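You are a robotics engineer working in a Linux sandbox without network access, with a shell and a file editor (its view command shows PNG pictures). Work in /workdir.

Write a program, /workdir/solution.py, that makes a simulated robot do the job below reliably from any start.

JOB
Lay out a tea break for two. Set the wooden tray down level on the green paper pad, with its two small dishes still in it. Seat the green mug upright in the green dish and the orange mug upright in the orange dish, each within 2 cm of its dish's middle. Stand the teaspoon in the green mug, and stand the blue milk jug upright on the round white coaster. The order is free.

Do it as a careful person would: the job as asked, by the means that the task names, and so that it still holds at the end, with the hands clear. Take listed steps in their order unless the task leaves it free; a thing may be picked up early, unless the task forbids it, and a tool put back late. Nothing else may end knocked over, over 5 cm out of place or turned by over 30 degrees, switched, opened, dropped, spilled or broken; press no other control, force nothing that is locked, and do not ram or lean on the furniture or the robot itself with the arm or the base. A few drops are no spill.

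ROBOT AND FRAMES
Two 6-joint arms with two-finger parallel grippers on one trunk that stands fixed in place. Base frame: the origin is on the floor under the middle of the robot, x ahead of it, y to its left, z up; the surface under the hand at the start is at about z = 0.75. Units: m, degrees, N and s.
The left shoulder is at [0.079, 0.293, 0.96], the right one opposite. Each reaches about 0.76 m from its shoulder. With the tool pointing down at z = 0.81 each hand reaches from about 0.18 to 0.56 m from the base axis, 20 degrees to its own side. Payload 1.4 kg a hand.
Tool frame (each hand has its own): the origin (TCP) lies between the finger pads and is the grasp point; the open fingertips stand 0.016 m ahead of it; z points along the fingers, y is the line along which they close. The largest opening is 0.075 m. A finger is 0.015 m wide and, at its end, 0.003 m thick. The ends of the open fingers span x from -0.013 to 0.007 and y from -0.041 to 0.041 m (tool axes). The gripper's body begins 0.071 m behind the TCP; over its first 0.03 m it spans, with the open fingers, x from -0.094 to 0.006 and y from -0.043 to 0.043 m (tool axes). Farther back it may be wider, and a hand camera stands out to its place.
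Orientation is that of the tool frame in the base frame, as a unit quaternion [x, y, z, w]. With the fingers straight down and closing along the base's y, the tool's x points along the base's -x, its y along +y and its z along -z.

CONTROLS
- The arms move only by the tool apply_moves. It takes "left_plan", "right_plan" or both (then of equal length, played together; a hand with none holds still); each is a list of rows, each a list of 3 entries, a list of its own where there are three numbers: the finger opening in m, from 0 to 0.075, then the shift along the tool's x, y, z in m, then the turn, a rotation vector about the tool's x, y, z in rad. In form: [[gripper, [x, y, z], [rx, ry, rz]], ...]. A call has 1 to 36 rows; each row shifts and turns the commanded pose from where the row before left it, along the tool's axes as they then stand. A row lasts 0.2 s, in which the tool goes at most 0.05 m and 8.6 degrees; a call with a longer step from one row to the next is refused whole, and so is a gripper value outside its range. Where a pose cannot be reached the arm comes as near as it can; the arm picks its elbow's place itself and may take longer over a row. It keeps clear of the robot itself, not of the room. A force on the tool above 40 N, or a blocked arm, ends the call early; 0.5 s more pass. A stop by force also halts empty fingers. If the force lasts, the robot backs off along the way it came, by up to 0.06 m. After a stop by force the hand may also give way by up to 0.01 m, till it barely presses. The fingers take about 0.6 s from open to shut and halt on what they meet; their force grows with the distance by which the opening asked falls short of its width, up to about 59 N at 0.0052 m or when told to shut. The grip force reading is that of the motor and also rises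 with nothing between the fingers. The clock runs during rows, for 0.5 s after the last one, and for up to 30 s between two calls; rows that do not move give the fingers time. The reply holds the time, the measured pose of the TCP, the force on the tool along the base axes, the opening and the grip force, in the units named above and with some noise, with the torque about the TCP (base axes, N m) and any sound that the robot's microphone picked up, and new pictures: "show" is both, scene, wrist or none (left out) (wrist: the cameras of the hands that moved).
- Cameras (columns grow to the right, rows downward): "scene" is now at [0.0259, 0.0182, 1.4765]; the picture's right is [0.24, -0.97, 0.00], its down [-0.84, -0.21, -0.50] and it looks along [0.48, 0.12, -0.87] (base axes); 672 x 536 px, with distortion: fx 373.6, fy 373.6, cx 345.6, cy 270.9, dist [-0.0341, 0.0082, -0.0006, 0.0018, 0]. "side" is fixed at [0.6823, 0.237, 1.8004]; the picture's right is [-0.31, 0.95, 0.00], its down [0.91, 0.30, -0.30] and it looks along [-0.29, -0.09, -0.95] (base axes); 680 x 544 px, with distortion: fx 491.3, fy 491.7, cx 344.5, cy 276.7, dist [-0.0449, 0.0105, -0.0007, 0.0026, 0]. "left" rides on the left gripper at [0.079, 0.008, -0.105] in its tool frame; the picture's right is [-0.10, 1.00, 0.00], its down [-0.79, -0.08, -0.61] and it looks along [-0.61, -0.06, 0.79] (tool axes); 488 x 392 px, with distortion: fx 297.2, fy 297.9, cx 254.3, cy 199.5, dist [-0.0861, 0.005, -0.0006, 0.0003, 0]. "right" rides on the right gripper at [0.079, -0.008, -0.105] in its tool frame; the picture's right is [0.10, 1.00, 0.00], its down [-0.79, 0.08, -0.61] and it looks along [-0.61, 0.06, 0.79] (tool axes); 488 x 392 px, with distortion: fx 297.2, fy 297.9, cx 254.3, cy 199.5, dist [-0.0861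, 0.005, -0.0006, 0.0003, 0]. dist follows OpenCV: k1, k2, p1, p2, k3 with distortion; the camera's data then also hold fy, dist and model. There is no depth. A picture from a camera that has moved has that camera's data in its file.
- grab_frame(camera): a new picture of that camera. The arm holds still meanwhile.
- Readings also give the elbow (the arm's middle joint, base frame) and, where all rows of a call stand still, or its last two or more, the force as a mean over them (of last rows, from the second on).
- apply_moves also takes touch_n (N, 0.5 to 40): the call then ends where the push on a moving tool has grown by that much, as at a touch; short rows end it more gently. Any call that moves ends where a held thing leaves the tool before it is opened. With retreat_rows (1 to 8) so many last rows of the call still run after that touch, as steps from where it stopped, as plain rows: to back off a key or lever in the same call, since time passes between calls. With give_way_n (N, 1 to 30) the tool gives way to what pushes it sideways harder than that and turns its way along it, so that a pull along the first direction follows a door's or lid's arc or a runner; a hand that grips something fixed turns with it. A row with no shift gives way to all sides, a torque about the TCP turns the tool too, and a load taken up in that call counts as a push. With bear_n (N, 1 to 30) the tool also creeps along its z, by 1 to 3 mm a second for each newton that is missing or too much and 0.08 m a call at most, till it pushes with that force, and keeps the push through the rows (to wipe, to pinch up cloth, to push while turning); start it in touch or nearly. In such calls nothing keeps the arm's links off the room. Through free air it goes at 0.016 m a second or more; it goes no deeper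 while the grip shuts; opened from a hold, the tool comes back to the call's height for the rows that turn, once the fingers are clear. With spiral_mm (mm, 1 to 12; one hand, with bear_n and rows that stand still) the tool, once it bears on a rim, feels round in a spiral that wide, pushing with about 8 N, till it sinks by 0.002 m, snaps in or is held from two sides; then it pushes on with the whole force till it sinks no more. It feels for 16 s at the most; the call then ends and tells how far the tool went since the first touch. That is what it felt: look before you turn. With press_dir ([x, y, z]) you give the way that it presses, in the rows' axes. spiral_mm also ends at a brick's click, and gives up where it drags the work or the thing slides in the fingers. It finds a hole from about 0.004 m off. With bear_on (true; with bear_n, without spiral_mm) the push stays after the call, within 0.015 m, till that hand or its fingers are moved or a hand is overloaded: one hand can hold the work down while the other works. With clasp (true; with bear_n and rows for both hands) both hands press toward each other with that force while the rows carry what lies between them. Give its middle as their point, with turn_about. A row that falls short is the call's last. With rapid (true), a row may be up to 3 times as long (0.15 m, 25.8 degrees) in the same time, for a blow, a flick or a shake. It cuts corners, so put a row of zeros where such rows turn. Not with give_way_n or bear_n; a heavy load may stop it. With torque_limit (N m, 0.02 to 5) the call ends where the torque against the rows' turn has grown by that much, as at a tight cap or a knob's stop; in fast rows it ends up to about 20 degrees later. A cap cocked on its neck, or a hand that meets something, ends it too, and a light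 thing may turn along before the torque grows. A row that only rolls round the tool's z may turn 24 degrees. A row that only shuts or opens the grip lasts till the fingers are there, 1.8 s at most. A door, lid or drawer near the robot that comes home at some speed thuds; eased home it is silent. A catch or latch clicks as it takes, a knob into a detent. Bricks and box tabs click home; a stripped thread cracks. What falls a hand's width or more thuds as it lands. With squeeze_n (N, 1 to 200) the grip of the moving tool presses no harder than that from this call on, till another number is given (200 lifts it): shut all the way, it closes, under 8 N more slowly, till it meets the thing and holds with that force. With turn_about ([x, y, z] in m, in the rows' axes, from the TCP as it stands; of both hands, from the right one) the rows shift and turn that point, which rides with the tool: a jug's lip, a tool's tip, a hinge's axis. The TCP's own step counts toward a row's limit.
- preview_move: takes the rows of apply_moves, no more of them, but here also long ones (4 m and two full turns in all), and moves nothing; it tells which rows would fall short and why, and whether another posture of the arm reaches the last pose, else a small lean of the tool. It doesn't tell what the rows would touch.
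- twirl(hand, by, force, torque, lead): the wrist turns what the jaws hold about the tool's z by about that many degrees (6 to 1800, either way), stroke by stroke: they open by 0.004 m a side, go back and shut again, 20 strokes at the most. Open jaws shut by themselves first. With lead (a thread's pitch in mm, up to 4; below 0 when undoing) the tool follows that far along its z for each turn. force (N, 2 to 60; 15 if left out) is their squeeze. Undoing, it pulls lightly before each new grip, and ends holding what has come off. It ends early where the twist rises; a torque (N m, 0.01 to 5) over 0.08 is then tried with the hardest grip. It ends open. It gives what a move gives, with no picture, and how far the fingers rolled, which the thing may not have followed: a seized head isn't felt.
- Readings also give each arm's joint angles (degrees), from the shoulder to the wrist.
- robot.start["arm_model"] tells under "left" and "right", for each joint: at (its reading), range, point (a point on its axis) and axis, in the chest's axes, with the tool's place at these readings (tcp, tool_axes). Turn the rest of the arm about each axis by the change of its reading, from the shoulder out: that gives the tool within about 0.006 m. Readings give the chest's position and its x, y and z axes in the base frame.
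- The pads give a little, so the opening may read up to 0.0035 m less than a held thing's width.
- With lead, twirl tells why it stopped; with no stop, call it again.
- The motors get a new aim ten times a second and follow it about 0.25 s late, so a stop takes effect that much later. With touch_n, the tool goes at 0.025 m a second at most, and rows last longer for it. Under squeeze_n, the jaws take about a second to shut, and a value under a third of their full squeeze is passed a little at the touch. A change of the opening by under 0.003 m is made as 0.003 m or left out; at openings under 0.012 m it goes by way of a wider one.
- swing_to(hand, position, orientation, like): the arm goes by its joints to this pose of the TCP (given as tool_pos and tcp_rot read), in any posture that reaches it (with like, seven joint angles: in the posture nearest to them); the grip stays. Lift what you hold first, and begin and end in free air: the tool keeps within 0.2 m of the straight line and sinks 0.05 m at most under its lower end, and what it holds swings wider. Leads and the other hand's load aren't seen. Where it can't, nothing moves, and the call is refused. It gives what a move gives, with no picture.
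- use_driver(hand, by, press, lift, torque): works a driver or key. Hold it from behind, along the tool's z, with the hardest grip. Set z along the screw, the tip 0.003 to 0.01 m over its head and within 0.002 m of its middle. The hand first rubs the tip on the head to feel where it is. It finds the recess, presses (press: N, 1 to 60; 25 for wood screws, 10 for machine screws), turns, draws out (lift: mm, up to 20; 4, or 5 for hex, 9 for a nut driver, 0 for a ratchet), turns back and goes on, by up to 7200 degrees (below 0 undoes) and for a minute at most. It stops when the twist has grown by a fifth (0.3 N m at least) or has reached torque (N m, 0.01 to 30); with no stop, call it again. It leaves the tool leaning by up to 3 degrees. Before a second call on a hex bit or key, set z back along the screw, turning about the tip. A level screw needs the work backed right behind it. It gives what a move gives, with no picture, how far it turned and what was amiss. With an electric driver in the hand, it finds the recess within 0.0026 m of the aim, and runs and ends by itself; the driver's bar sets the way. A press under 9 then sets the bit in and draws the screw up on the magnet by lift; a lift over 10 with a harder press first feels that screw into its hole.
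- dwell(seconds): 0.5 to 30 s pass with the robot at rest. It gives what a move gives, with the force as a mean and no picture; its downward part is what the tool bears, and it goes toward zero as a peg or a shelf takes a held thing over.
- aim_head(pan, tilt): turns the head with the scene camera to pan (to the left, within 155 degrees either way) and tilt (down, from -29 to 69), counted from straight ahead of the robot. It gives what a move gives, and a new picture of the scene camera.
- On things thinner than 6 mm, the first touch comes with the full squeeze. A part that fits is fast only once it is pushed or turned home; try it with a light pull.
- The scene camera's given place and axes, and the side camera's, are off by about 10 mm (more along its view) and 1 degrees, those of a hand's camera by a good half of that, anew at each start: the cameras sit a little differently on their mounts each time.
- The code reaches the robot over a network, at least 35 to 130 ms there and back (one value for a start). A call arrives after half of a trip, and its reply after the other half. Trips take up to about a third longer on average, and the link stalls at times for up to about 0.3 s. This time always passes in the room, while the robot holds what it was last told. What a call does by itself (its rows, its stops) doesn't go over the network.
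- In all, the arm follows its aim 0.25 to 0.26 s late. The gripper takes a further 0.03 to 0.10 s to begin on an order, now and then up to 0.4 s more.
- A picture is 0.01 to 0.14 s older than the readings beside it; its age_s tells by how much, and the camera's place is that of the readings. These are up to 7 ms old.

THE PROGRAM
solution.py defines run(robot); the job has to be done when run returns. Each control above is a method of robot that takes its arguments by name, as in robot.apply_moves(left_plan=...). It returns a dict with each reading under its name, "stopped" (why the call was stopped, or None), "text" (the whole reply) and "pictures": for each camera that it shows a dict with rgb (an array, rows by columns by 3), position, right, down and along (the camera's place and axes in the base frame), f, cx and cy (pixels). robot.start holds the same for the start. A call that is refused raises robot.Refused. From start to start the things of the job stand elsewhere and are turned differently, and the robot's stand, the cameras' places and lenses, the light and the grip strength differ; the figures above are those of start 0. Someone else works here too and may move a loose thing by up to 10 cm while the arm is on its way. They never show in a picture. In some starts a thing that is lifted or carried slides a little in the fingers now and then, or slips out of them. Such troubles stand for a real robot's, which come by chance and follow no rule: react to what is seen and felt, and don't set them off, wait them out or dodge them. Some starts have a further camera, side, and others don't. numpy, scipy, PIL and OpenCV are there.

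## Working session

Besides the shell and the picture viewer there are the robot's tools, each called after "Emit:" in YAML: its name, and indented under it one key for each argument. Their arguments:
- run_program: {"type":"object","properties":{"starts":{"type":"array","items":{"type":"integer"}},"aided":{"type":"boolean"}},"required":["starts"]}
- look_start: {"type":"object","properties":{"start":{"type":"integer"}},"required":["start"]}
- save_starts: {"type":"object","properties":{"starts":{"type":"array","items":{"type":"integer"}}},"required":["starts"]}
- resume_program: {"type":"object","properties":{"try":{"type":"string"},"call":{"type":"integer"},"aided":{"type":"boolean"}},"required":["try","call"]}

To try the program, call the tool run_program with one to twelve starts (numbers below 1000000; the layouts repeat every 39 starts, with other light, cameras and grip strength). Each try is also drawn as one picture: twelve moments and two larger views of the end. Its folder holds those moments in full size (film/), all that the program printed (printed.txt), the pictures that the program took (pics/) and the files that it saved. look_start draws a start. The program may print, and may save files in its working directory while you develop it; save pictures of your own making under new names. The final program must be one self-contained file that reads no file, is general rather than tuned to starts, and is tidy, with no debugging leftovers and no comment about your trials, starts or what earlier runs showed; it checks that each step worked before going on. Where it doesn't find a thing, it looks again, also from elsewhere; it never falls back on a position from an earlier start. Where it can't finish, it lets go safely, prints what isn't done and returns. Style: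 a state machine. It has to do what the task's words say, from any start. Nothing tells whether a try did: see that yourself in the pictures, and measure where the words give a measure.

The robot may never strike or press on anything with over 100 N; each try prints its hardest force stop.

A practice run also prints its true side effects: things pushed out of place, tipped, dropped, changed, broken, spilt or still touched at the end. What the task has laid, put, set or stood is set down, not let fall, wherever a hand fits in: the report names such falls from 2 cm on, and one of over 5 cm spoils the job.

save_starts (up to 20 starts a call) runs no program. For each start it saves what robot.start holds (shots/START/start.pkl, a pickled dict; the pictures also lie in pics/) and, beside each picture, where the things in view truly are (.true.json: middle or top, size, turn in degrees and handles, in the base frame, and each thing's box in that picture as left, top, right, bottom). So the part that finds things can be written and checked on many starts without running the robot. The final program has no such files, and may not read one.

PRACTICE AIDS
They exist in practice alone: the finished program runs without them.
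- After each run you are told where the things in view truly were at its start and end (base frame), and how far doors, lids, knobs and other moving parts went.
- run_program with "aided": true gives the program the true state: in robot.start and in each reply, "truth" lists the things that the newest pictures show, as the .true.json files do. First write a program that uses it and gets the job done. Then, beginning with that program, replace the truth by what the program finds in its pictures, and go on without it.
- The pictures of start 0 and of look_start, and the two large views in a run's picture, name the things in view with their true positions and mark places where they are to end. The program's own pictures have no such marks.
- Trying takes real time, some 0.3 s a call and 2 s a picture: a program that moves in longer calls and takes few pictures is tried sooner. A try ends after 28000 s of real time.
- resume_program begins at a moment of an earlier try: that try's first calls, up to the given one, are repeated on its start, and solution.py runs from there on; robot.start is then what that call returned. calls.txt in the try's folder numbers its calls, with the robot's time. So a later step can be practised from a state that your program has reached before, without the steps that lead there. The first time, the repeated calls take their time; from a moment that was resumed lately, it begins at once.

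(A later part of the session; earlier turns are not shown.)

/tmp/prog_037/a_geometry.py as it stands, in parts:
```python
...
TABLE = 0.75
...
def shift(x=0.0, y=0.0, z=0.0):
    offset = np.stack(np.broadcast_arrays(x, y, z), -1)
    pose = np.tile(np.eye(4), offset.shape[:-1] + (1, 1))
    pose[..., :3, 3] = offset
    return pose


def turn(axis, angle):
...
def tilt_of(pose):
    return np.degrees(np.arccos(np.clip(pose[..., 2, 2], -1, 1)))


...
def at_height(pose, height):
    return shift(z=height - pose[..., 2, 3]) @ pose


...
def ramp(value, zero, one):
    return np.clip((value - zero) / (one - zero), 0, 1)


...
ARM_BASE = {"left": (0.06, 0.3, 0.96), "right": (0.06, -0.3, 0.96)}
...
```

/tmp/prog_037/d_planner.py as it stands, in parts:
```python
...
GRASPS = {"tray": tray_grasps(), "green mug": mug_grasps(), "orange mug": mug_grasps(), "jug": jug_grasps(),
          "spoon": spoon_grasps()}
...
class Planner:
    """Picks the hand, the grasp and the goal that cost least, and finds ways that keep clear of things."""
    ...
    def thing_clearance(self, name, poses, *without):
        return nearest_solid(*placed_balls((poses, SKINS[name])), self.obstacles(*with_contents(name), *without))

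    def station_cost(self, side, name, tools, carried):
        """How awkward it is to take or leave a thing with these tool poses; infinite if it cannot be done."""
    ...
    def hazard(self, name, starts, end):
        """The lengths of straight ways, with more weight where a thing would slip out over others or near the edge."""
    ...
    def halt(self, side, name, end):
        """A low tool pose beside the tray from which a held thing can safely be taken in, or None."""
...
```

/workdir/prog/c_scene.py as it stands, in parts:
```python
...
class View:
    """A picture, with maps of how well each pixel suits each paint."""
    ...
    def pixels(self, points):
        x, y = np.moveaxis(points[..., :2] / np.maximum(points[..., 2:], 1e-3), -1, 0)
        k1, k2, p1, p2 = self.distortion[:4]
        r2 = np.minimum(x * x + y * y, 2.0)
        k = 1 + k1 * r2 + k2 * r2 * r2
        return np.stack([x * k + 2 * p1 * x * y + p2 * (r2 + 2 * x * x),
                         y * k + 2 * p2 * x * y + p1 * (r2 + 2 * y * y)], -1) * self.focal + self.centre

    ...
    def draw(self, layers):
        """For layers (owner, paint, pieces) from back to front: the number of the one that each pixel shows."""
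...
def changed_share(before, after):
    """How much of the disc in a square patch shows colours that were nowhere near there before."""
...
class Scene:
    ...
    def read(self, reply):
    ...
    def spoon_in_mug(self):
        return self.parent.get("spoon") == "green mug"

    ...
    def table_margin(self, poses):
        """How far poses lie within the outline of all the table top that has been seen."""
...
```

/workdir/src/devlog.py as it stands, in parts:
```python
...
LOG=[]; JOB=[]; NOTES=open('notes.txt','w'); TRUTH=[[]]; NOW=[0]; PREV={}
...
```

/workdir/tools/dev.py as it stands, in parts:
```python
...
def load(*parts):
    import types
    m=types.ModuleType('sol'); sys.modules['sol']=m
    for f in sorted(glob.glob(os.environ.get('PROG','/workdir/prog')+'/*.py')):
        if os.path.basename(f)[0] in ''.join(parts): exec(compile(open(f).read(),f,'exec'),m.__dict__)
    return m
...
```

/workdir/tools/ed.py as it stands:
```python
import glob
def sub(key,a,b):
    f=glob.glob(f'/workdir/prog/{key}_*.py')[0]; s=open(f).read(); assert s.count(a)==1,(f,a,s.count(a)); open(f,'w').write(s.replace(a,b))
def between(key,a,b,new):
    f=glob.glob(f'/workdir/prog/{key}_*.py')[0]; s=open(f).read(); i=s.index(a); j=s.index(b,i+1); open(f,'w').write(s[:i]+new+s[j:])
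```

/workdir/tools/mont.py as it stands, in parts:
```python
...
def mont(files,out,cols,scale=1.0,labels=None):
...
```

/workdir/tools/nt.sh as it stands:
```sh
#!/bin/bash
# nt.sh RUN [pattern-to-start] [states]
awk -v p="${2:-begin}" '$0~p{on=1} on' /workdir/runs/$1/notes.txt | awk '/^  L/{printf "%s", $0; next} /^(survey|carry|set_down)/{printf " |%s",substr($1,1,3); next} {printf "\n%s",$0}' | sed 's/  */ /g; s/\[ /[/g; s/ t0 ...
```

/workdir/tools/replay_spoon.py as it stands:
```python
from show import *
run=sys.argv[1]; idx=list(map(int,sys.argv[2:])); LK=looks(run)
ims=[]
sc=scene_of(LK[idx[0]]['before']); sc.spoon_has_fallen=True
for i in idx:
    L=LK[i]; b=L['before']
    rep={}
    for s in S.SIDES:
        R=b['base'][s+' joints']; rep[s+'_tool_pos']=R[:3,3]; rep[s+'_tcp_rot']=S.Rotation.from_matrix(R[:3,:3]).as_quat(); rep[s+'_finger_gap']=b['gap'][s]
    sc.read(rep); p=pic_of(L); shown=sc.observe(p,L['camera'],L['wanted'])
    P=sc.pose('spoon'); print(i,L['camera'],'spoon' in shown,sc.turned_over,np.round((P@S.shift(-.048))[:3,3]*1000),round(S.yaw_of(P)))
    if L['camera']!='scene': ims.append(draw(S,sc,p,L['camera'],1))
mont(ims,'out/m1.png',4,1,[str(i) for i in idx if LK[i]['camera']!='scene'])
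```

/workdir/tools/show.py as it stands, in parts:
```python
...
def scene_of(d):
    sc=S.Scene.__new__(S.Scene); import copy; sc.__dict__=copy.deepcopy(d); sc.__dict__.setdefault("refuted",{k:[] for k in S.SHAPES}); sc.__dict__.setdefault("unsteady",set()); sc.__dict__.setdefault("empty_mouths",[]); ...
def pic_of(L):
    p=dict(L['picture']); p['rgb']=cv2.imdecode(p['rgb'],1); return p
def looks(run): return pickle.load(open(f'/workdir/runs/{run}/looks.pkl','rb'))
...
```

View /workdir/out/m1.png

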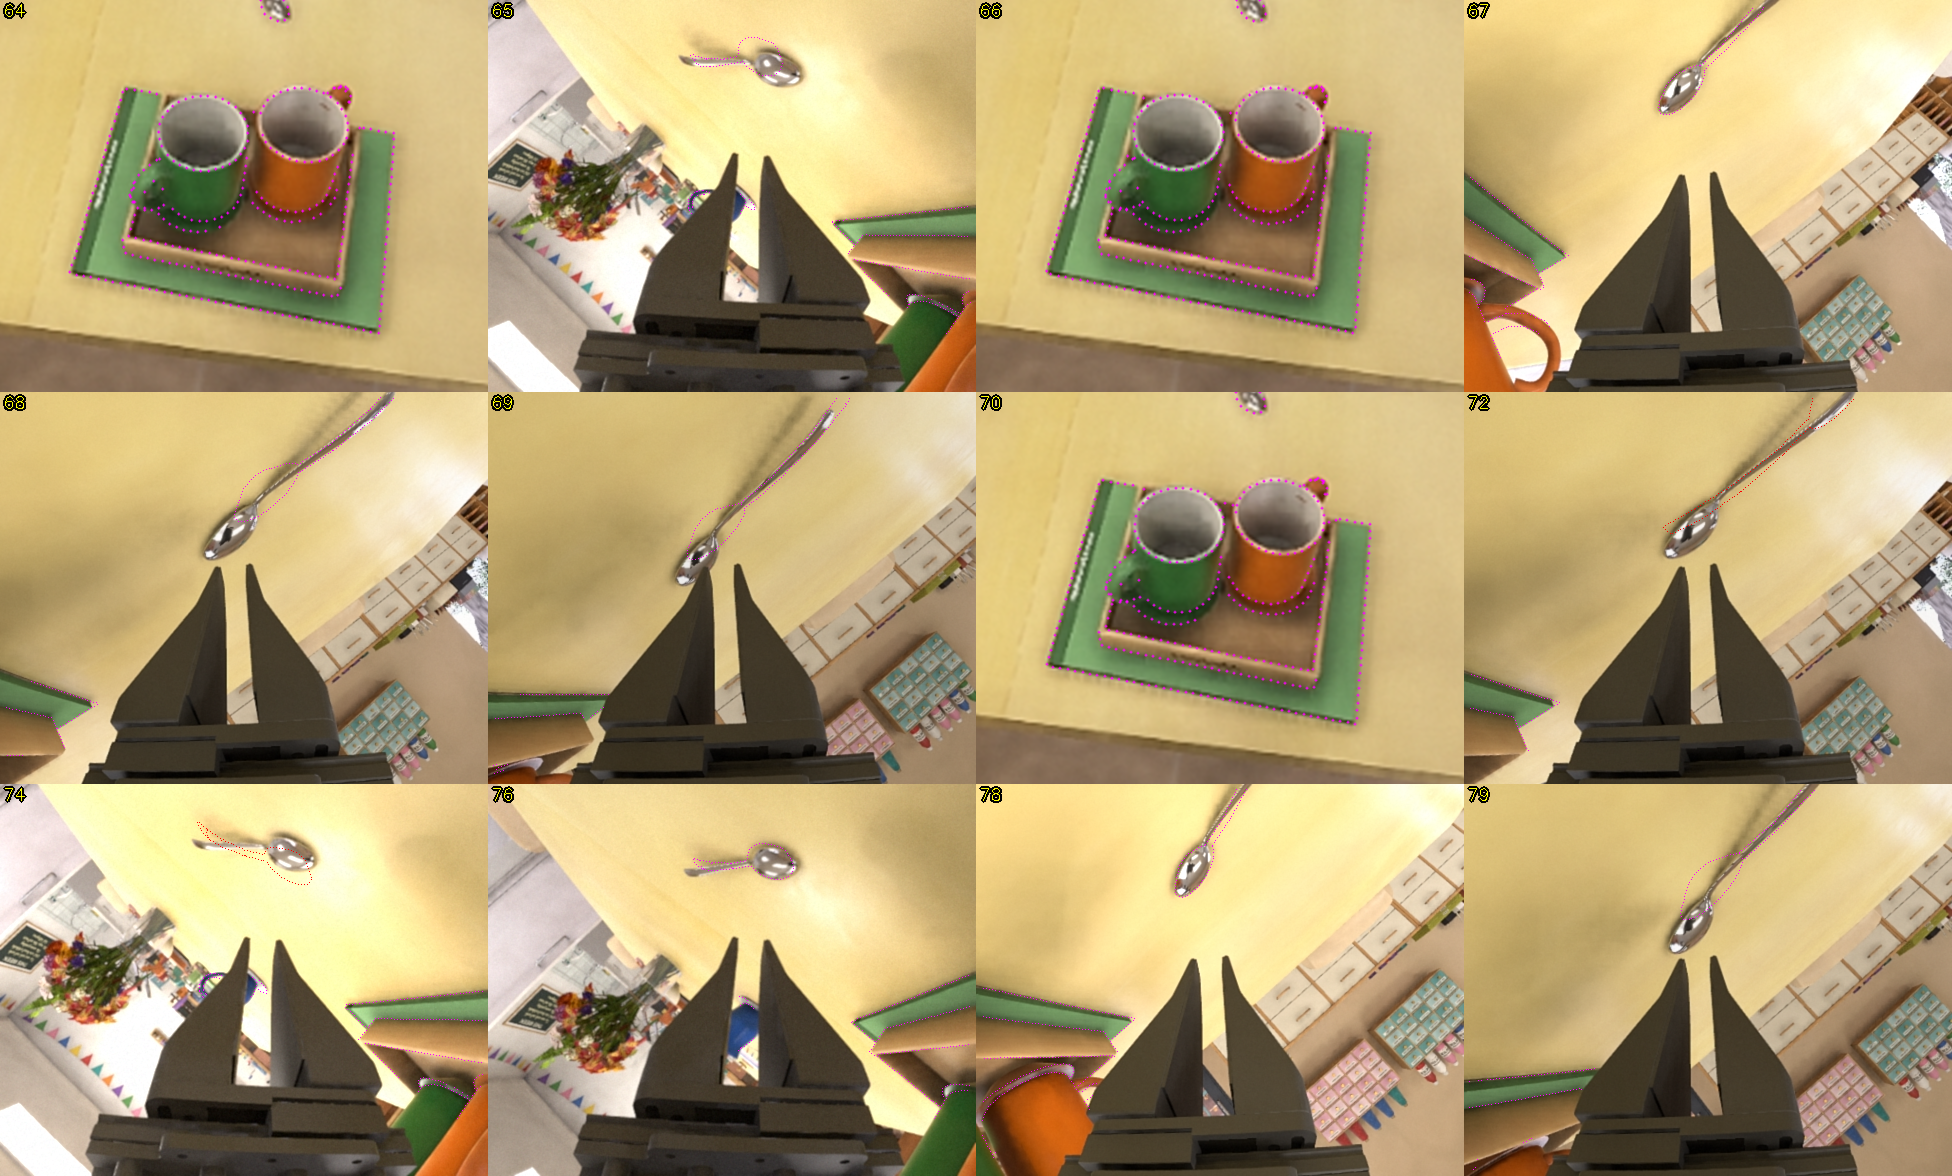

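```bash
cd /workdir; ls -la out/m1.png; cat tools/mont.py
```

```text
-rw-r--r-- 1 agent agent 3044246 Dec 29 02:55 out/m1.png
import sys,cv2,numpy as np
def mont(files,out,cols,scale=1.0,labels=None):
    ims=[cv2.imread(f) if isinstance(f,str) else f for f in files]
    ims=[cv2.resize(i,None,fx=scale,fy=scale,interpolation=cv2.INTER_AREA if scale<1 else cv2.INTER_CUBIC) if scale!=1 else i.copy() for i in ims]
    h=max(i.shape[0] for i in ims);w=max(i.shape[1] for i in ims)
    rows=(len(ims)+cols-1)//cols
    M=np.zeros((rows*h,cols*w,3),np.uint8)
    for k,i in enumerate(ims):
        if labels: cv2.putText(i,str(labels[k]),(3,16),0,0.55,(0,0,0),3);cv2.putText(i,str(labels[k]),(3,16),0,0.55,(0,255,255),1)
        M[k//cols*h:k//cols*h+i.shape[0],k%cols*w:k%cols*w+i.shape[1]]=i
    cv2.imwrite(out,M)
if __name__=='__main__':
    mont(sys.argv[4:],sys.argv[1],int(sys.argv[2]),float(sys.argv[3]),[f.replace('/pics','').replace('.png','')[-22:] for f in sys.argv[4:]])
```

```bash
cd /workdir; OMP_NUM_THREADS=1 python3 tools/replay_spoon.py 037_start1066 64 65 66 67 68 69 >/dev/null 2>&1; cat tools/testhalt.py; python3 - <<'EOF'
import sys; sys.path.insert(0,'tools')
from dev import *
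S=load('abcd')
print(S.ARM_BASE)
# reach at which a spoon can still be grasped
class Sc:
    def known(s): return []
P=S.Planner(Sc())
g,h,c=S.GRASPS['spoon']
for r in (.56,.58,.6,.62,.64,.66,.68):
    row=[]
    for yaw in range(0,181,30):
        pose=S.shift(S.ARM_BASE['left'][0]+r,S.ARM_BASE['left'][1],.75)@S.turn('z',yaw)@S.shift(.048)
        row.append((P.station_cost('left','spoon',pose@g,False)+c).min())
    print(r,np.round(row,1))
EOF
```

```text
from dev import *
S=load('abd')
exec(open('tools/testplan.py').read().split("def ang")[0].split("S=load('abd')")[1])
Fake.in_hand=lambda s,n: s.hand
ns=list(map(int,sys.argv[1:])); ims=[]
px=lambda X: np.c_[(.6-X[:,1])*400,(.85-X[:,0])*400].astype(int)
C=load('abc')
for n in ns:
    st=pickle.load(open(f'shots/{n}/start.pkl','rb')); full=C.Scene(st); v=C.View(st['pictures']['scene']); full.base['scene camera']=v.given_pose; full.note_table(v,'scene')
    sc=Fake(true_poses(S,truth(n))); sc.table_margin=full.table_margin; P=S.Planner(sc); out=[]; im=np.full((300,480,3),255,np.uint8)
    cv2.polylines(im,[cv2.convexHull(px(full.bare_table))],True,(200,200,0))
    for name in ('tray','green mug','orange mug','jug','spoon'):
        for k in range(4):
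            p=P.plan(name)
            if p is None: break
            if p.final and name in ('green mug','orange mug','spoon'):
                sc.hand=np.linalg.inv(p.hold); up=S.shift(z=S.GRIPS[p.name].lift); t0=time.time()
                a=up@sc.pose(name)@p.hold; b=(S.shift(z=.11) if name=='spoon' else up)@p.goal@p.hold
                old=sc.W[name]; sc.W[p.side]=a; sc.W[name]=up@old; sc.known=lambda: [k for k in sc.W if k not in S.SIDES]
                h=P.halt(p.side,name,b); dt=time.time()-t0
                way=np.vstack([P.route(p.side,x,y,.007,name) for x,y in ([(a,h),(h,b)] if h is not None else [(a,b)])]); sc.W[name]=old
                if os.environ.get('V')==name: print(np.round(way[::max(1,len(way)//25)]).astype(int))
                T=S.tool_pose(p.side,way)@sc.hand
                if name=='spoon': T=T@S.shift(-.04)
                z=T[:,2,3]-.75; ds=S.distance(T[1:],T[:-1])
                out.append('%s%s len%d max%d room%d %.1fs'%(name[:3],' NOHALT' if h is None else ' h%d'%(((h@sc.hand)[2,3]-.75)*1000),ds.sum()*1000,z.max()*1000,P.room(p.side,way,.007,name).min()*1000,dt))
                col={'g':(0,160,0),'o':(0,140,255),'s':(200,0,200)}[name[0]]
                for q in px(T[:,:3,3]): cv2.circle(im,tuple(q),1,col,-1)
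                if h is not None: cv2.circle(im,tuple(px((h@sc.hand)[None,:3,3])[0]),6,col,1)
            sc.move(p.name,p.goal)
            if p.final: break
    for k,T in sc.W.items():
        for _,ps in (S.SHAPES[k].parts if k in S.SHAPES else []):
            for q in ps: cv2.polylines(im,[cv2.convexHull(px(S.transform(T,q)))],True,(90,90,90))
    ims.append(im); print(n,' | '.join(out),flush=True)
mont(ims,os.environ.get('OUT','out/m1.png'),4,1,ns)
{'left': (0.06, 0.3, 0.96), 'right': (0.06, -0.3, 0.96)}
0.56 [0.1 0.2 0.4 1.5 0.8 0.3 0.3]
0.58 [0.2 0.3 0.8 2.9 1.1 0.6 0.4]
0.6 [0.3 0.3 1.2 3.3 1.5 0.7 0.6]
0.62 [0.3 0.5 1.7 4.9 2.1 1.2 0.7]
0.64 [0.5 0.7 2.9 6.8 3.9 2.2 1.6]
0.66 [0.7 1.  4.2 8.2 5.3 3.4 2.9]
0.68 [ 0.8  2.8  5.4 10.5  6.8  4.5  3.8]
```

View /workdir/out/m1.png

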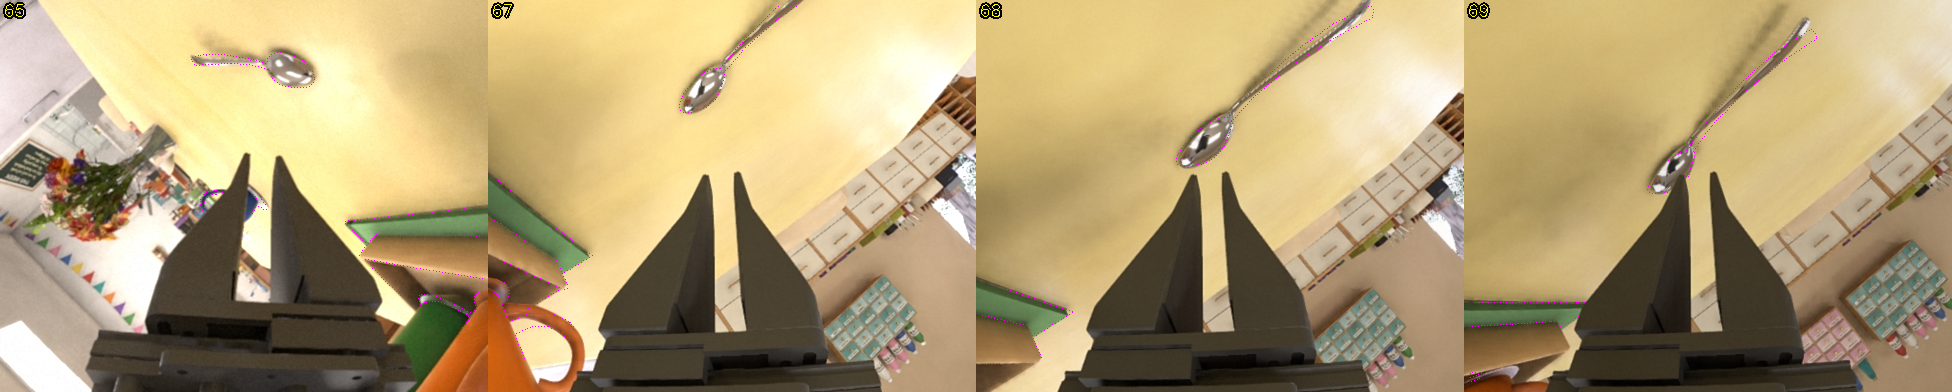

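```bash
cd /workdir; cat > /tmp/e3.py <<'EOF'
import sys; sys.path.insert(0,'tools')
from ed import *
between('d','''    def hazard(self''','''    def halt(self''','''    def hazard(self, name, starts, end):
        """The lengths of straight ways, with more weight where a thing that slipped out would be hard to take again."""
        legs = (end - starts)[:, :2, 3].T
        poses = (shift(*np.linspace(0, legs, 16, axis=1)) @ starts).reshape(-1, 4, 4)
        goal = ("green mug",) if name == "spoon" else ()
        low, high = (self.thing_clearance(name, at_height(poses, TABLE + rise), *goal) for rise in (0.012, 0.1))
        reach = np.minimum(*(np.hypot(*(poses[:, :2, 3] - foot[:2]).T) for foot in ARM_BASE.values()))
        harm = 5 * ramp(low, 0.03, 0) + 20 * ramp(high, 0.03, 0)
        harm += 20 * ramp(self.scene.table_margin(poses), 0.08, 0.02) + 20 * ramp(reach, 0.56, 0.64)
        return np.hypot(*legs) * (1 + harm.reshape(16, -1).mean(0))

''')
EOF
python3 /tmp/e3.py; export OMP_NUM_THREADS=1; ls shots | sort -n | tr '\n' ' '; (PROG=/tmp/prog_037 OUT=out/m2.png python3 tools/testhalt.py 0 1 2 3 4 5 6 7 8 9 10 11 12 13 14 15 > /tmp/h_old.txt &  python3 tools/testhalt.py 0 1 2 3 4 5 6 7 8 9 10 11 12 13 14 15 > /tmp/h_new.txt; wait); paste -d'\n' <(sed 's/ [0-9.]*s\b//g' /tmp/h_old.txt) <(sed 's/ [0-9.]*s\b//g' /tmp/h_new.txt) | uniq -u
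```

```text
0 1 2 3 4 5 6 7 8 9 10 11 12 13 14 15 16 17 18 19 20 21 22 23 24 25 26 27 28 29 30 31 32 33 34 35 36 37 38 39 40 41 42 43 44 45 46 47 48 49 50 51 52 53 54 55 56 57 58 59 60 61 62 63 64 65 66 67 68 69 70 71 72 73 74 75 76 77 78 79 0 gre h33 len312 max63 room23 | ora h33 len210 max62 room15 | spo h60 len600 max213 room16
0 gre h33 len312 max63 room23 | ora h33 len210 max62 room15 | spo h60 len847 max218 room15
5 gre h33 len276 max63 room23 | ora h33 len288 max63 room11 | spo h62 len1047 max215 room27
5 gre h33 len276 max63 room23 | ora h33 len288 max63 room11 | spo h118 len550 max215 room18
7 gre h33 len329 max62 room23 | ora h33 len219 max63 room14 | spo h62 len906 max215 room20
7 gre h33 len329 max62 room23 | ora h33 len219 max63 room14 | spo h175 len609 max215 room28
10 gre h33 len442 max63 room23 | ora h33 len250 max63 room13 | spo h62 len707 max215 room26
10 gre h33 len442 max63 room23 | ora h33 len250 max63 room13 | spo h118 len675 max215 room18
13 gre h33 len393 max63 room23 | ora h33 len253 max63 room11 | spo h62 len850 max215 room22
13 gre h33 len393 max63 room23 | ora h33 len253 max63 room11 | spo h175 len478 max215 room28
14 gre h33 len221 max63 room23 | ora h33 len287 max63 room14 | spo h62 len711 max215 room26
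14 gre h33 len221 max63 room23 | ora h33 len287 max63 room14 | spo h118 len684 max215 room19
15 gre h33 len328 max63 room23 | ora h33 len402 max63 room14 | spo h60 len848 max213 room16
15 gre h33 len328 max63 room23 | ora h33 len402 max63 room14 | spo h173 len593 max213 room29
```

```bash
cd /workdir; python3 - <<'EOF'
import cv2,numpy as np
a=cv2.imread('out/m2.png'); b=cv2.imread('out/m1.png')
t=lambda m,k: m[k//4*300:k//4*300+300,k%4*480:k%4*480+480]
ks=[0,5,7,10,13,14,15,1]
rows=[np.hstack([t(m,k) for k in kk]) for kk in (ks[:4],ks[4:]) for m in (a,b)]
cv2.imwrite('out/m3.png',np.vstack(rows))
EOF
```

```text
(no output)
```

View /workdir/out/m3.png

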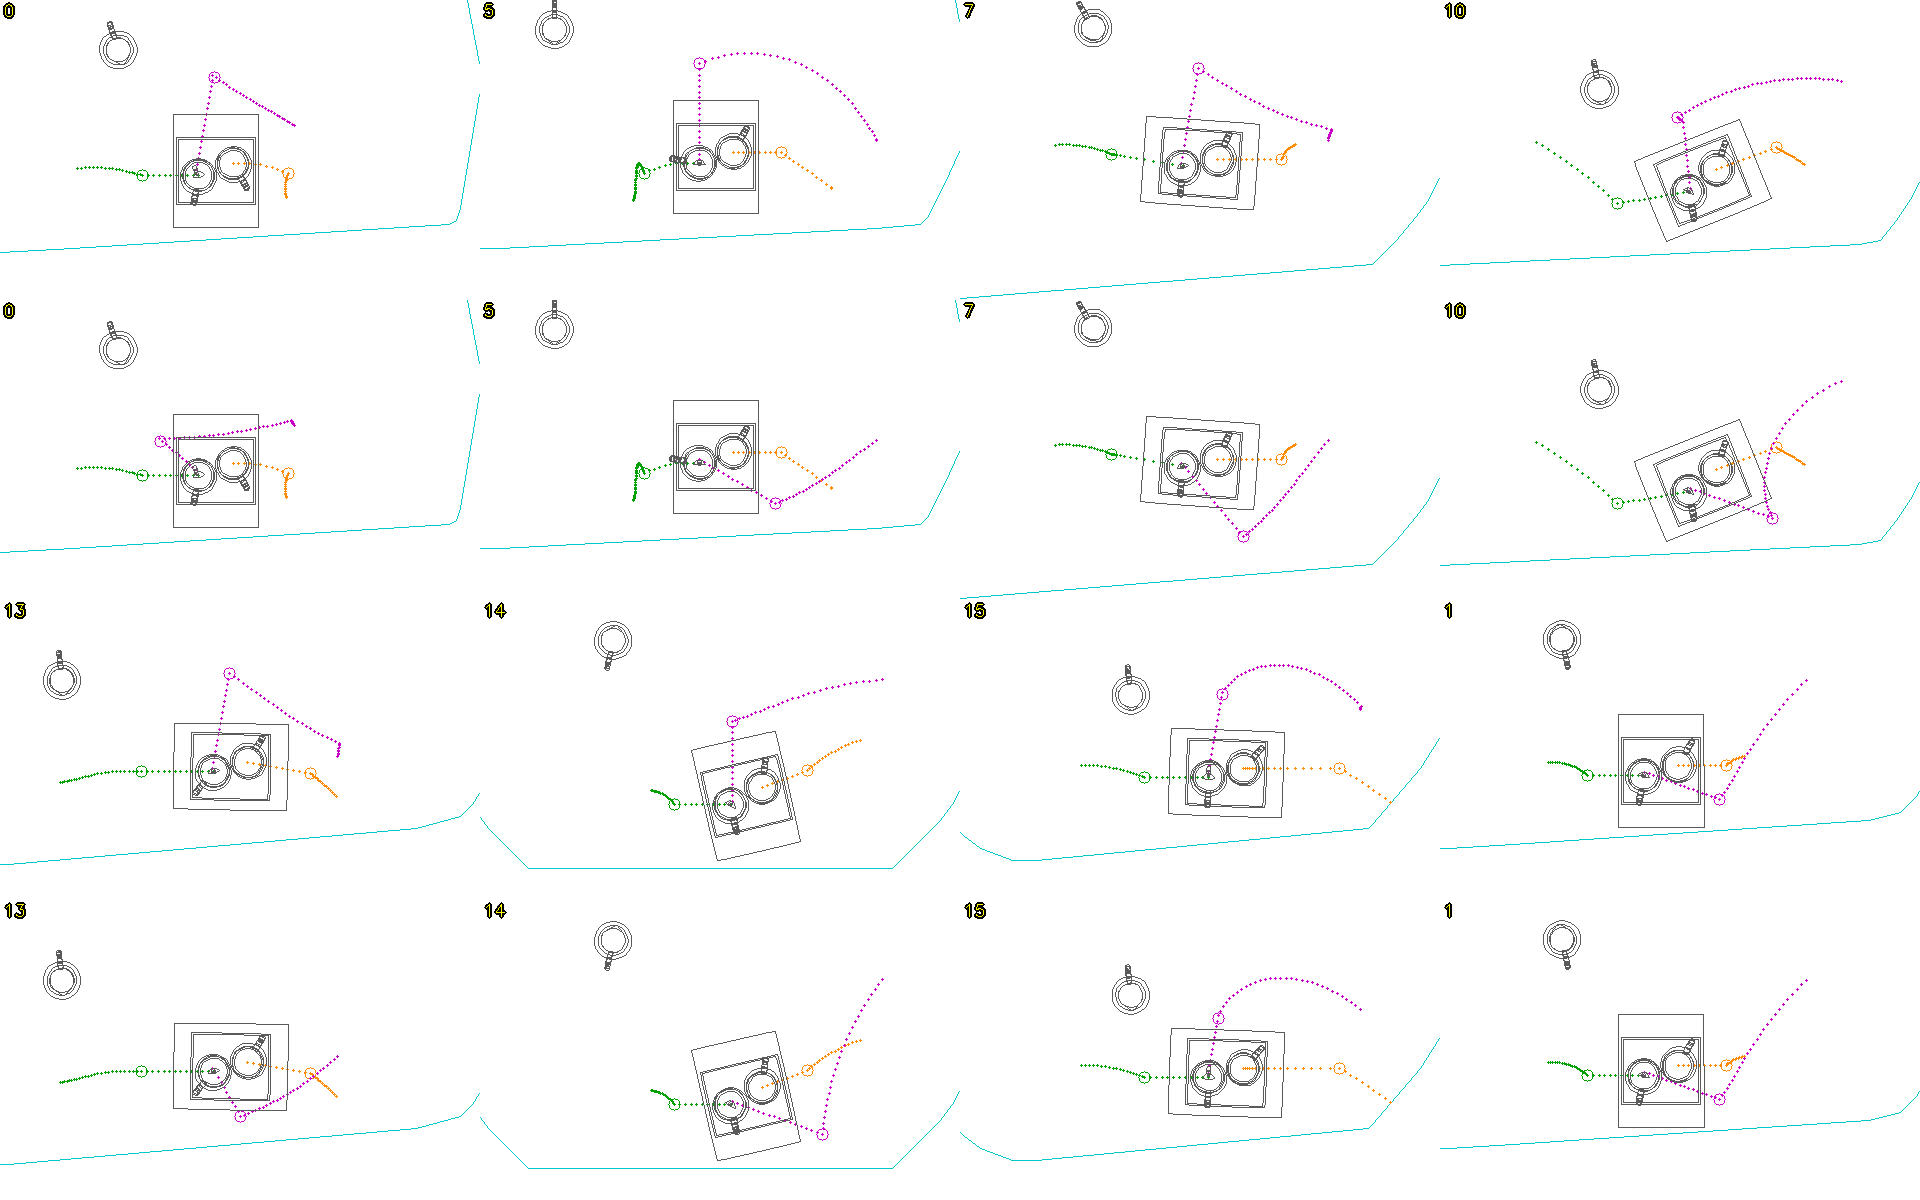

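```bash
cd /workdir; cat > /tmp/scat.py <<'EOF'
import sys; sys.path.insert(0,'tools')
from show import *
import re
for f in sorted(glob.glob('runs/0[23]*/notes.txt')):
    run=f.split('/')[1]; lines=open(f).read().split('\n')
    hits=[]
    for i,l in enumerate(lines):
        if 'held thing left' in l:
            st=[x for x in lines[:i] if x and x[0]!=' '][-1]
            if 'spoon' in st: hits.append((int(l.split()[1]),st.split()[0],l))
    if not hits or not os.path.exists(f'runs/{run}/looks.pkl'): continue
    LK=looks(run); LOG=pickle.load(open(f'runs/{run}/log.pkl','rb'))
    for c,st,l in hits:
        prev=[L for L in LK if L['call']<c][-1]; nxt=[L for L in LK if L['call']>c]
        sc=scene_of(prev['after']); side=sc.parent['spoon']
        if side not in S.SIDES: continue
        sc.read(LOG[c]['reply']); mid=(sc.pose('spoon')@S.shift(-.048))[:3,3]
        land=None
        for L in nxt[:4]:
            a=scene_of(L['after'])
            if 'spoon' not in a.missing: land=(a.pose('spoon')@S.shift(-.048))[:3,3]; inm=a.spoon_in_mug(); break
        print(run[:3],run[9:],st,'row',l.split()[5],'/',len(LOG[c]['args'][side+'_plan']),'mid',np.round(mid*1000),'tilt',round(S.tilt_of(sc.pose('spoon'))),'land',None if land is None else np.round(land*1000),'d',None if land is None else np.round((land-mid)[:2]*1000))
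    del LK,LOG
EOF
OMP_NUM_THREADS=1 python3 /tmp/scat.py
```

```text
022 1024 carry row 5 / 36 mid [ 629. -418.  851.] tilt 4 land [ 616. -394.  750.] d [-13.  24.]
022 1024 carry row 10 / 36 mid [424. -81. 976.] tilt 69 land None d None
022 1027 carry row 5 / 36 mid [ 465. -249.  848.] tilt 5 land [ 475. -270.  750.] d [ 10. -20.]
026 1016 bring_near row 29 / 36 mid [532. -72. 951.] tilt 85 land [670. -49. 750.] d [138.  23.]
026 1030 set_down row 6 / 9 mid [ 536. -388.  751.] tilt 1 land [ 551. -398.  750.] d [ 15. -10.]
026 1030 bring_near row 8 / 9 mid [616.   7. 973.] tilt 90 land [538. -25. 755.] d [-77. -32.]
026 1030 bring_near row 22 / 36 mid [392. 185. 892.] tilt 66 land [460. 187. 750.] d [68.  2.]
035 1061 bring_near row 19 / 27 mid [504. -27. 830.] tilt 71 land [507.  -3. 750.] d [ 3. 24.]
036 1059 bring_near row 23 / 27 mid [604. 156. 856.] tilt 89 land [681. 137. 750.] d [ 78. -20.]
036 1059 bring_near row 7 / 29 mid [487. -50. 793.] tilt 24 land [490. -87. 750.] d [  2. -37.]
037 1065 bring_near row 7 / 36 mid [ 497. -440.  891.] tilt 4 land [ 484. -372.  750.] d [-13.  68.]
037 1066 bring_near row 34 / 36 mid [669.  18. 901.] tilt 90 land [717.  45. 750.] d [47. 27.]
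037 1072 bring_near row 5 / 36 mid [ 517. -321.  855.] tilt 5 land [ 503. -332.  750.] d [-15. -10.]
037 1073 bring_near row 9 / 24 mid [ 424. -338.  802.] tilt 38 land [ 427. -359.  750.] d [  3. -21.]
```

```bash
cd /workdir; cat > /tmp/e4.py <<'EOF'
import sys; sys.path.insert(0,'tools')
from ed import *
sub('d','''20 * ramp(self.scene.table_margin(poses), 0.08, 0.02) + 20 * ramp(reach, 0.56, 0.64)''','''20 * ramp(self.scene.table_margin(poses), 0.12, 0.03) + 12 * ramp(reach, 0.57, 0.67)''')
EOF
python3 /tmp/e4.py; export OMP_NUM_THREADS=1; (OUT=out/m2.png python3 tools/testhalt.py 0 1 2 3 4 5 6 7  > /tmp/h_a.txt &  python3 tools/testhalt.py 8 9 10 11 12 13 14 15 > /tmp/h_b.txt; wait); cat /tmp/h_a.txt /tmp/h_b.txt |sed 's/ [0-9.]*s\b//g'; python3 -c "
import cv2,numpy as np
cv2.imwrite('out/m3.png',np.vstack([cv2.imread('out/m2.png'),cv2.imread('out/m1.png')]))"; tools/nt.sh 037_start1069 "let_go.*jug" 40 200
```

```text
0 gre h33 len312 max63 room23 | ora h33 len186 max63 room15 | spo h60 len791 max213 room14
1 gre h33 len254 max63 room23 | ora h33 len185 max63 room13 | spo h62 len690 max215 room23
2 gre h33 len283 max63 room23 | ora h33 len376 max63 room13 | spo h57 len791 max209 room16
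3 gre h33 len344 max62 room23 | ora h33 len345 max63 room14 | spo h62 len562 max216 room21
4 gre h33 len285 max63 room23 | ora h33 len294 max63 room14 | spo h62 len629 max215 room28
5 gre h33 len276 max63 room23 | ora h33 len287 max63 room11 | spo h62 len602 max215 room21
6 gre h33 len218 max63 room23 | ora h33 len289 max63 room14 | spo h175 len691 max215 room28
7 gre h33 len329 max62 room23 | ora h33 len219 max63 room14 | spo h175 len587 max215 room28
8 gre h33 len290 max63 room23 | ora h33 len361 max63 room13 | spo h62 len576 max215 room18
9 gre h33 len267 max63 room23 | ora h33 len261 max63 room15 | spo h62 len784 max215 room15
10 gre h33 len442 max63 room23 | ora h33 len250 max63 room13 | spo h62 len707 max215 room26
11 gre h33 len340 max63 room23 | ora h33 len191 max63 room11 | spo h62 len753 max215 room18
12 gre h33 len218 max63 room23 | ora h33 len336 max63 room17 | spo h62 len569 max215 room18
13 gre h33 len393 max63 room23 | ora h33 len272 max63 room11 | spo h118 len629 max215 room17
14 gre h33 len221 max63 room23 | ora h33 len287 max63 room14 | spo h62 len711 max215 room26
15 gre h33 len328 max63 room23 | ora h33 len402 max63 room14 | spo h173 len606 max213 room29
let_go c109 t212 jug l [751 297 840] gap60.6 off[8 -2 3] L49le |sur L50sc 
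approach c115 t224 spoon* r [250 -521 1018] gap26.8 cost2.8 tilt40 L51ri L52ri 
grasp c119 t233 spoon* r [619 -392 799] gap33.8 off[-2 -1 -40 0 0 0] L53ri L54ri L55ri 
lift c127 t246 spoon* r [638 -374 767] gap2.1 off[0 -3 0 -10 -1 -11] L56ri |car L57sc L58ri |set L59ri L60ri 
let_go c137 t260 spoon* r [584 -412 768] gap2.1 off[3 1 1] L61ri |sur L62sc 
approach c143 t273 spoon* r [249 -519 1019] gap22.1 cost1.8 tilt6 L63ri L64ri 
grasp c147 t284 spoon* r [587 -404 808] gap34.1 off[-1 -1 -40 0 0 0] L65ri L66ri 
lift c153 t295 spoon* r [588 -404 767] gap6.0 off[0 0 0 0 0 0] L67ri |car L68sc L69ri |set L70ri L71ri L72ri 
let_go c165 t311 spoon* r [527 -405 767] gap6.0 off[0 -1 0] L73ri |sur L74sc 
approach c171 t324 spoon r [251 -522 1019] gap26.0 cost0.7 tilt10 L75ri L76ri 
grasp c175 t331 spoon r [511 -444 808] gap33.8 off[3 2 -39 0 0 0] L77ri 
lift c179 t340 spoon r [512 -441 766] gap7.8 off[-1 0 0 0 5 0] L78ri 
bring_near c181 t343 spoon r [512 -441 803] gap7.8 L79ri |car L80sc L81ri L82ri |set L83ri MISSING ['green mug']
let_go c192 t368 spoon r [425 48 916] gap7.8 off[-1 2 -2] L84ri MISSING ['green mug', 'spoon'] |sur L85sc MISSING ['spoon']
search c198 t381 L86si L87le L88sc L89ri L90sc L91le L92sc L93ri L94sc L95le L96sc L97ri L98sc L99le L100sc L101ri L102sc 
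search c225 t452 L103si L104le L105sc L106ri L107sc L108le L109sc L110ri L111sc L112le L113sc L114ri L115sc L116le L117sc L118ri L119sc 
finish c252 t518 
```

View /workdir/out/m3.png

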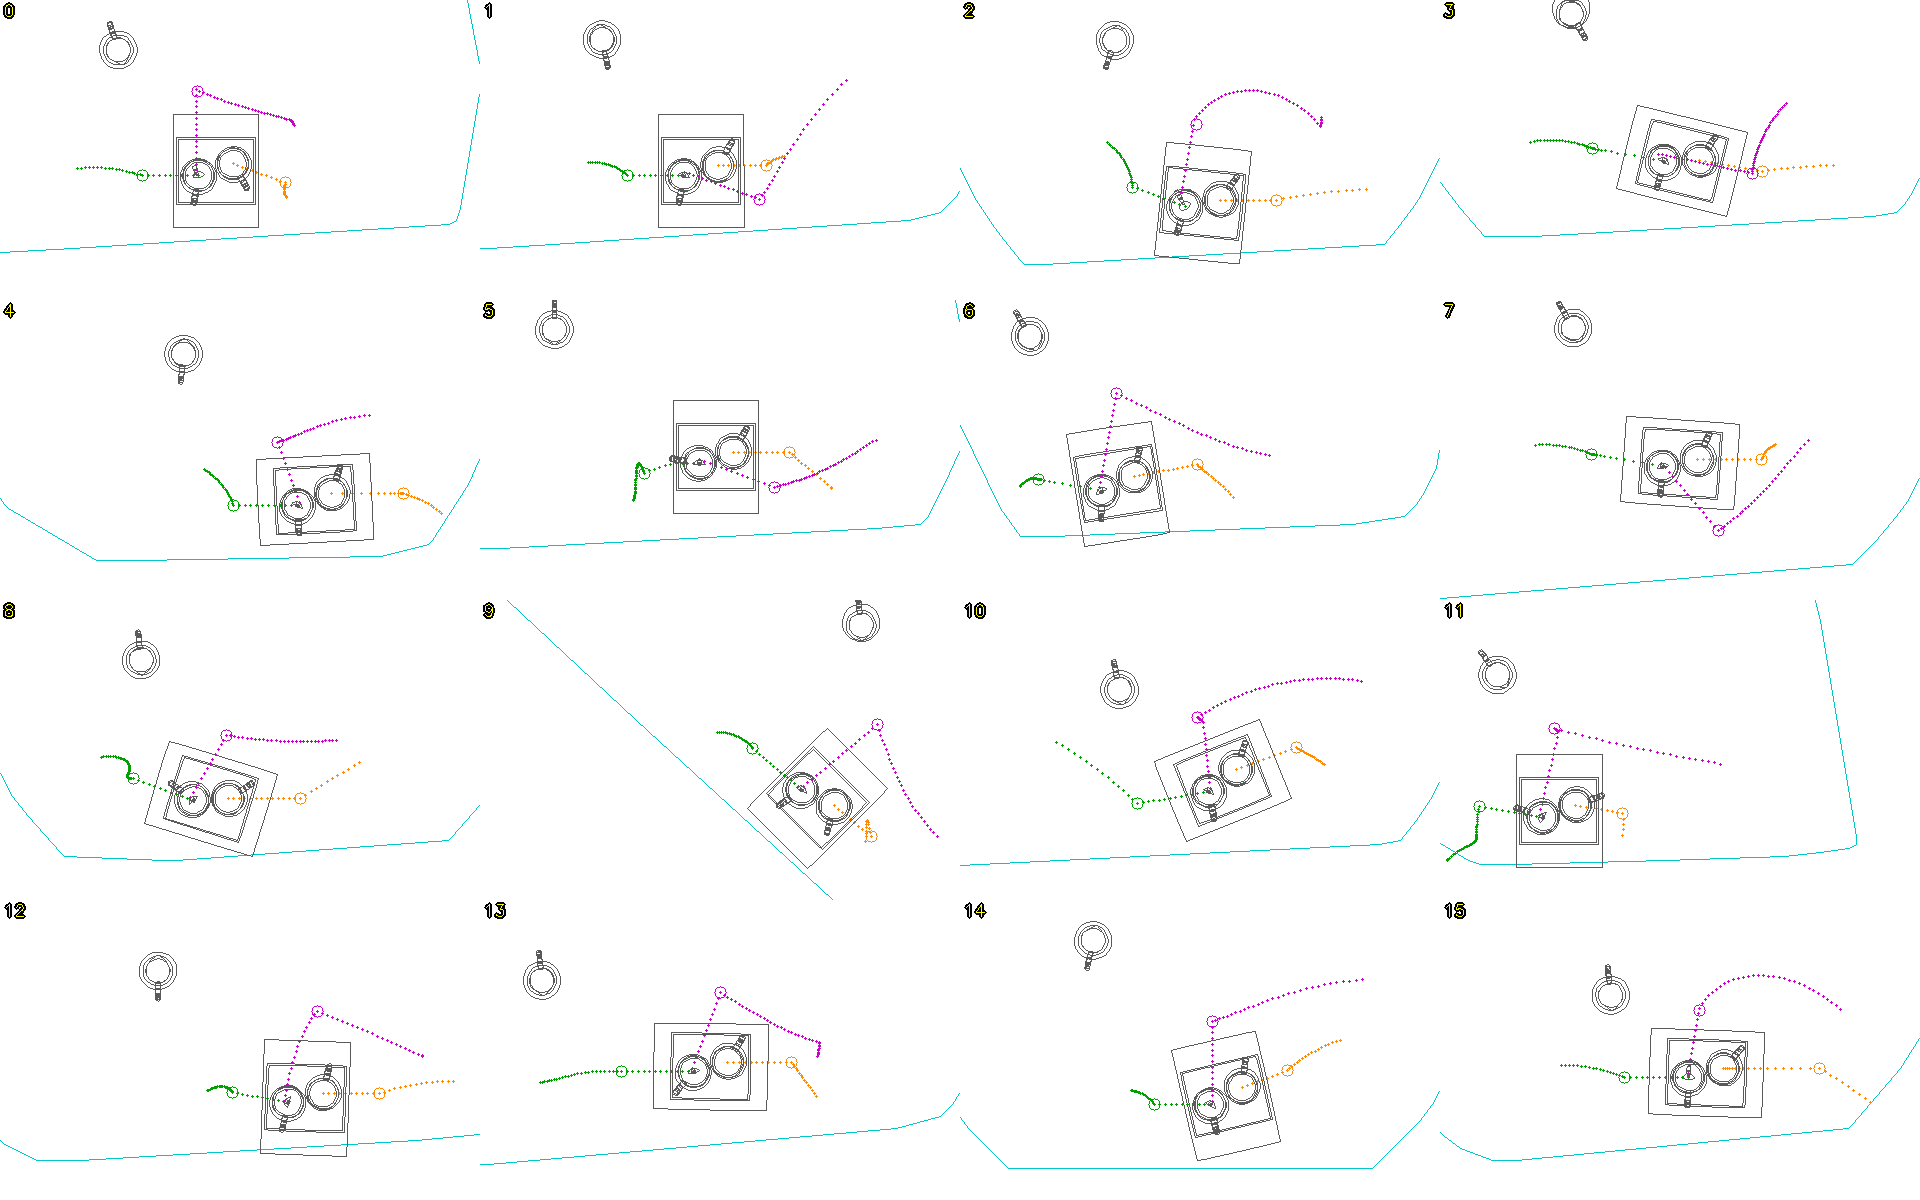

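```bash
cd /workdir; cat > /tmp/m69.py <<'EOF'
import sys; sys.path.insert(0,'tools')
from show import *
LK=looks('037_start1069'); ims=[]
for i in (74,85):
    L=LK[i]; sc=scene_of(L['after']); p=pic_of(L); v=S.View(p)
    c=v.pixels((np.linalg.inv(sc.pose('scene camera'))@sc.pose('green mug')@S.shift(z=.07))[:3,3])
    ims.append(cv2.getRectSubPix(draw(S,sc,p,'scene',6),(488,392),tuple(c*6)))
    print(i,len(sc.empty_mouths),sc.spoon_in_mug(),np.round(sc.pose('green mug')[:3,3]*1000),[round(S.changed_share(a[1],sc.empty_mouths[-1][1]),3) for a in sc.empty_mouths])
for i in (83,84):
    L=LK[i]; ims.append(draw(S,scene_of(L['after']),pic_of(L),L['camera'],1))
mont(ims,'out/m1.png',4,1,[74,85,83,84])
EOF
OMP_NUM_THREADS=1 python3 /tmp/m69.py
```

```text
74 6 False [434.  49. 783.] [np.float64(0.406), np.float64(0.007), np.float64(0.0), np.float64(0.0), np.float64(0.0), np.float64(0.0)]
85 6 True [420.  54. 783.] [np.float64(0.406), np.float64(0.007), np.float64(0.0), np.float64(0.0), np.float64(0.0), np.float64(0.0)]
```

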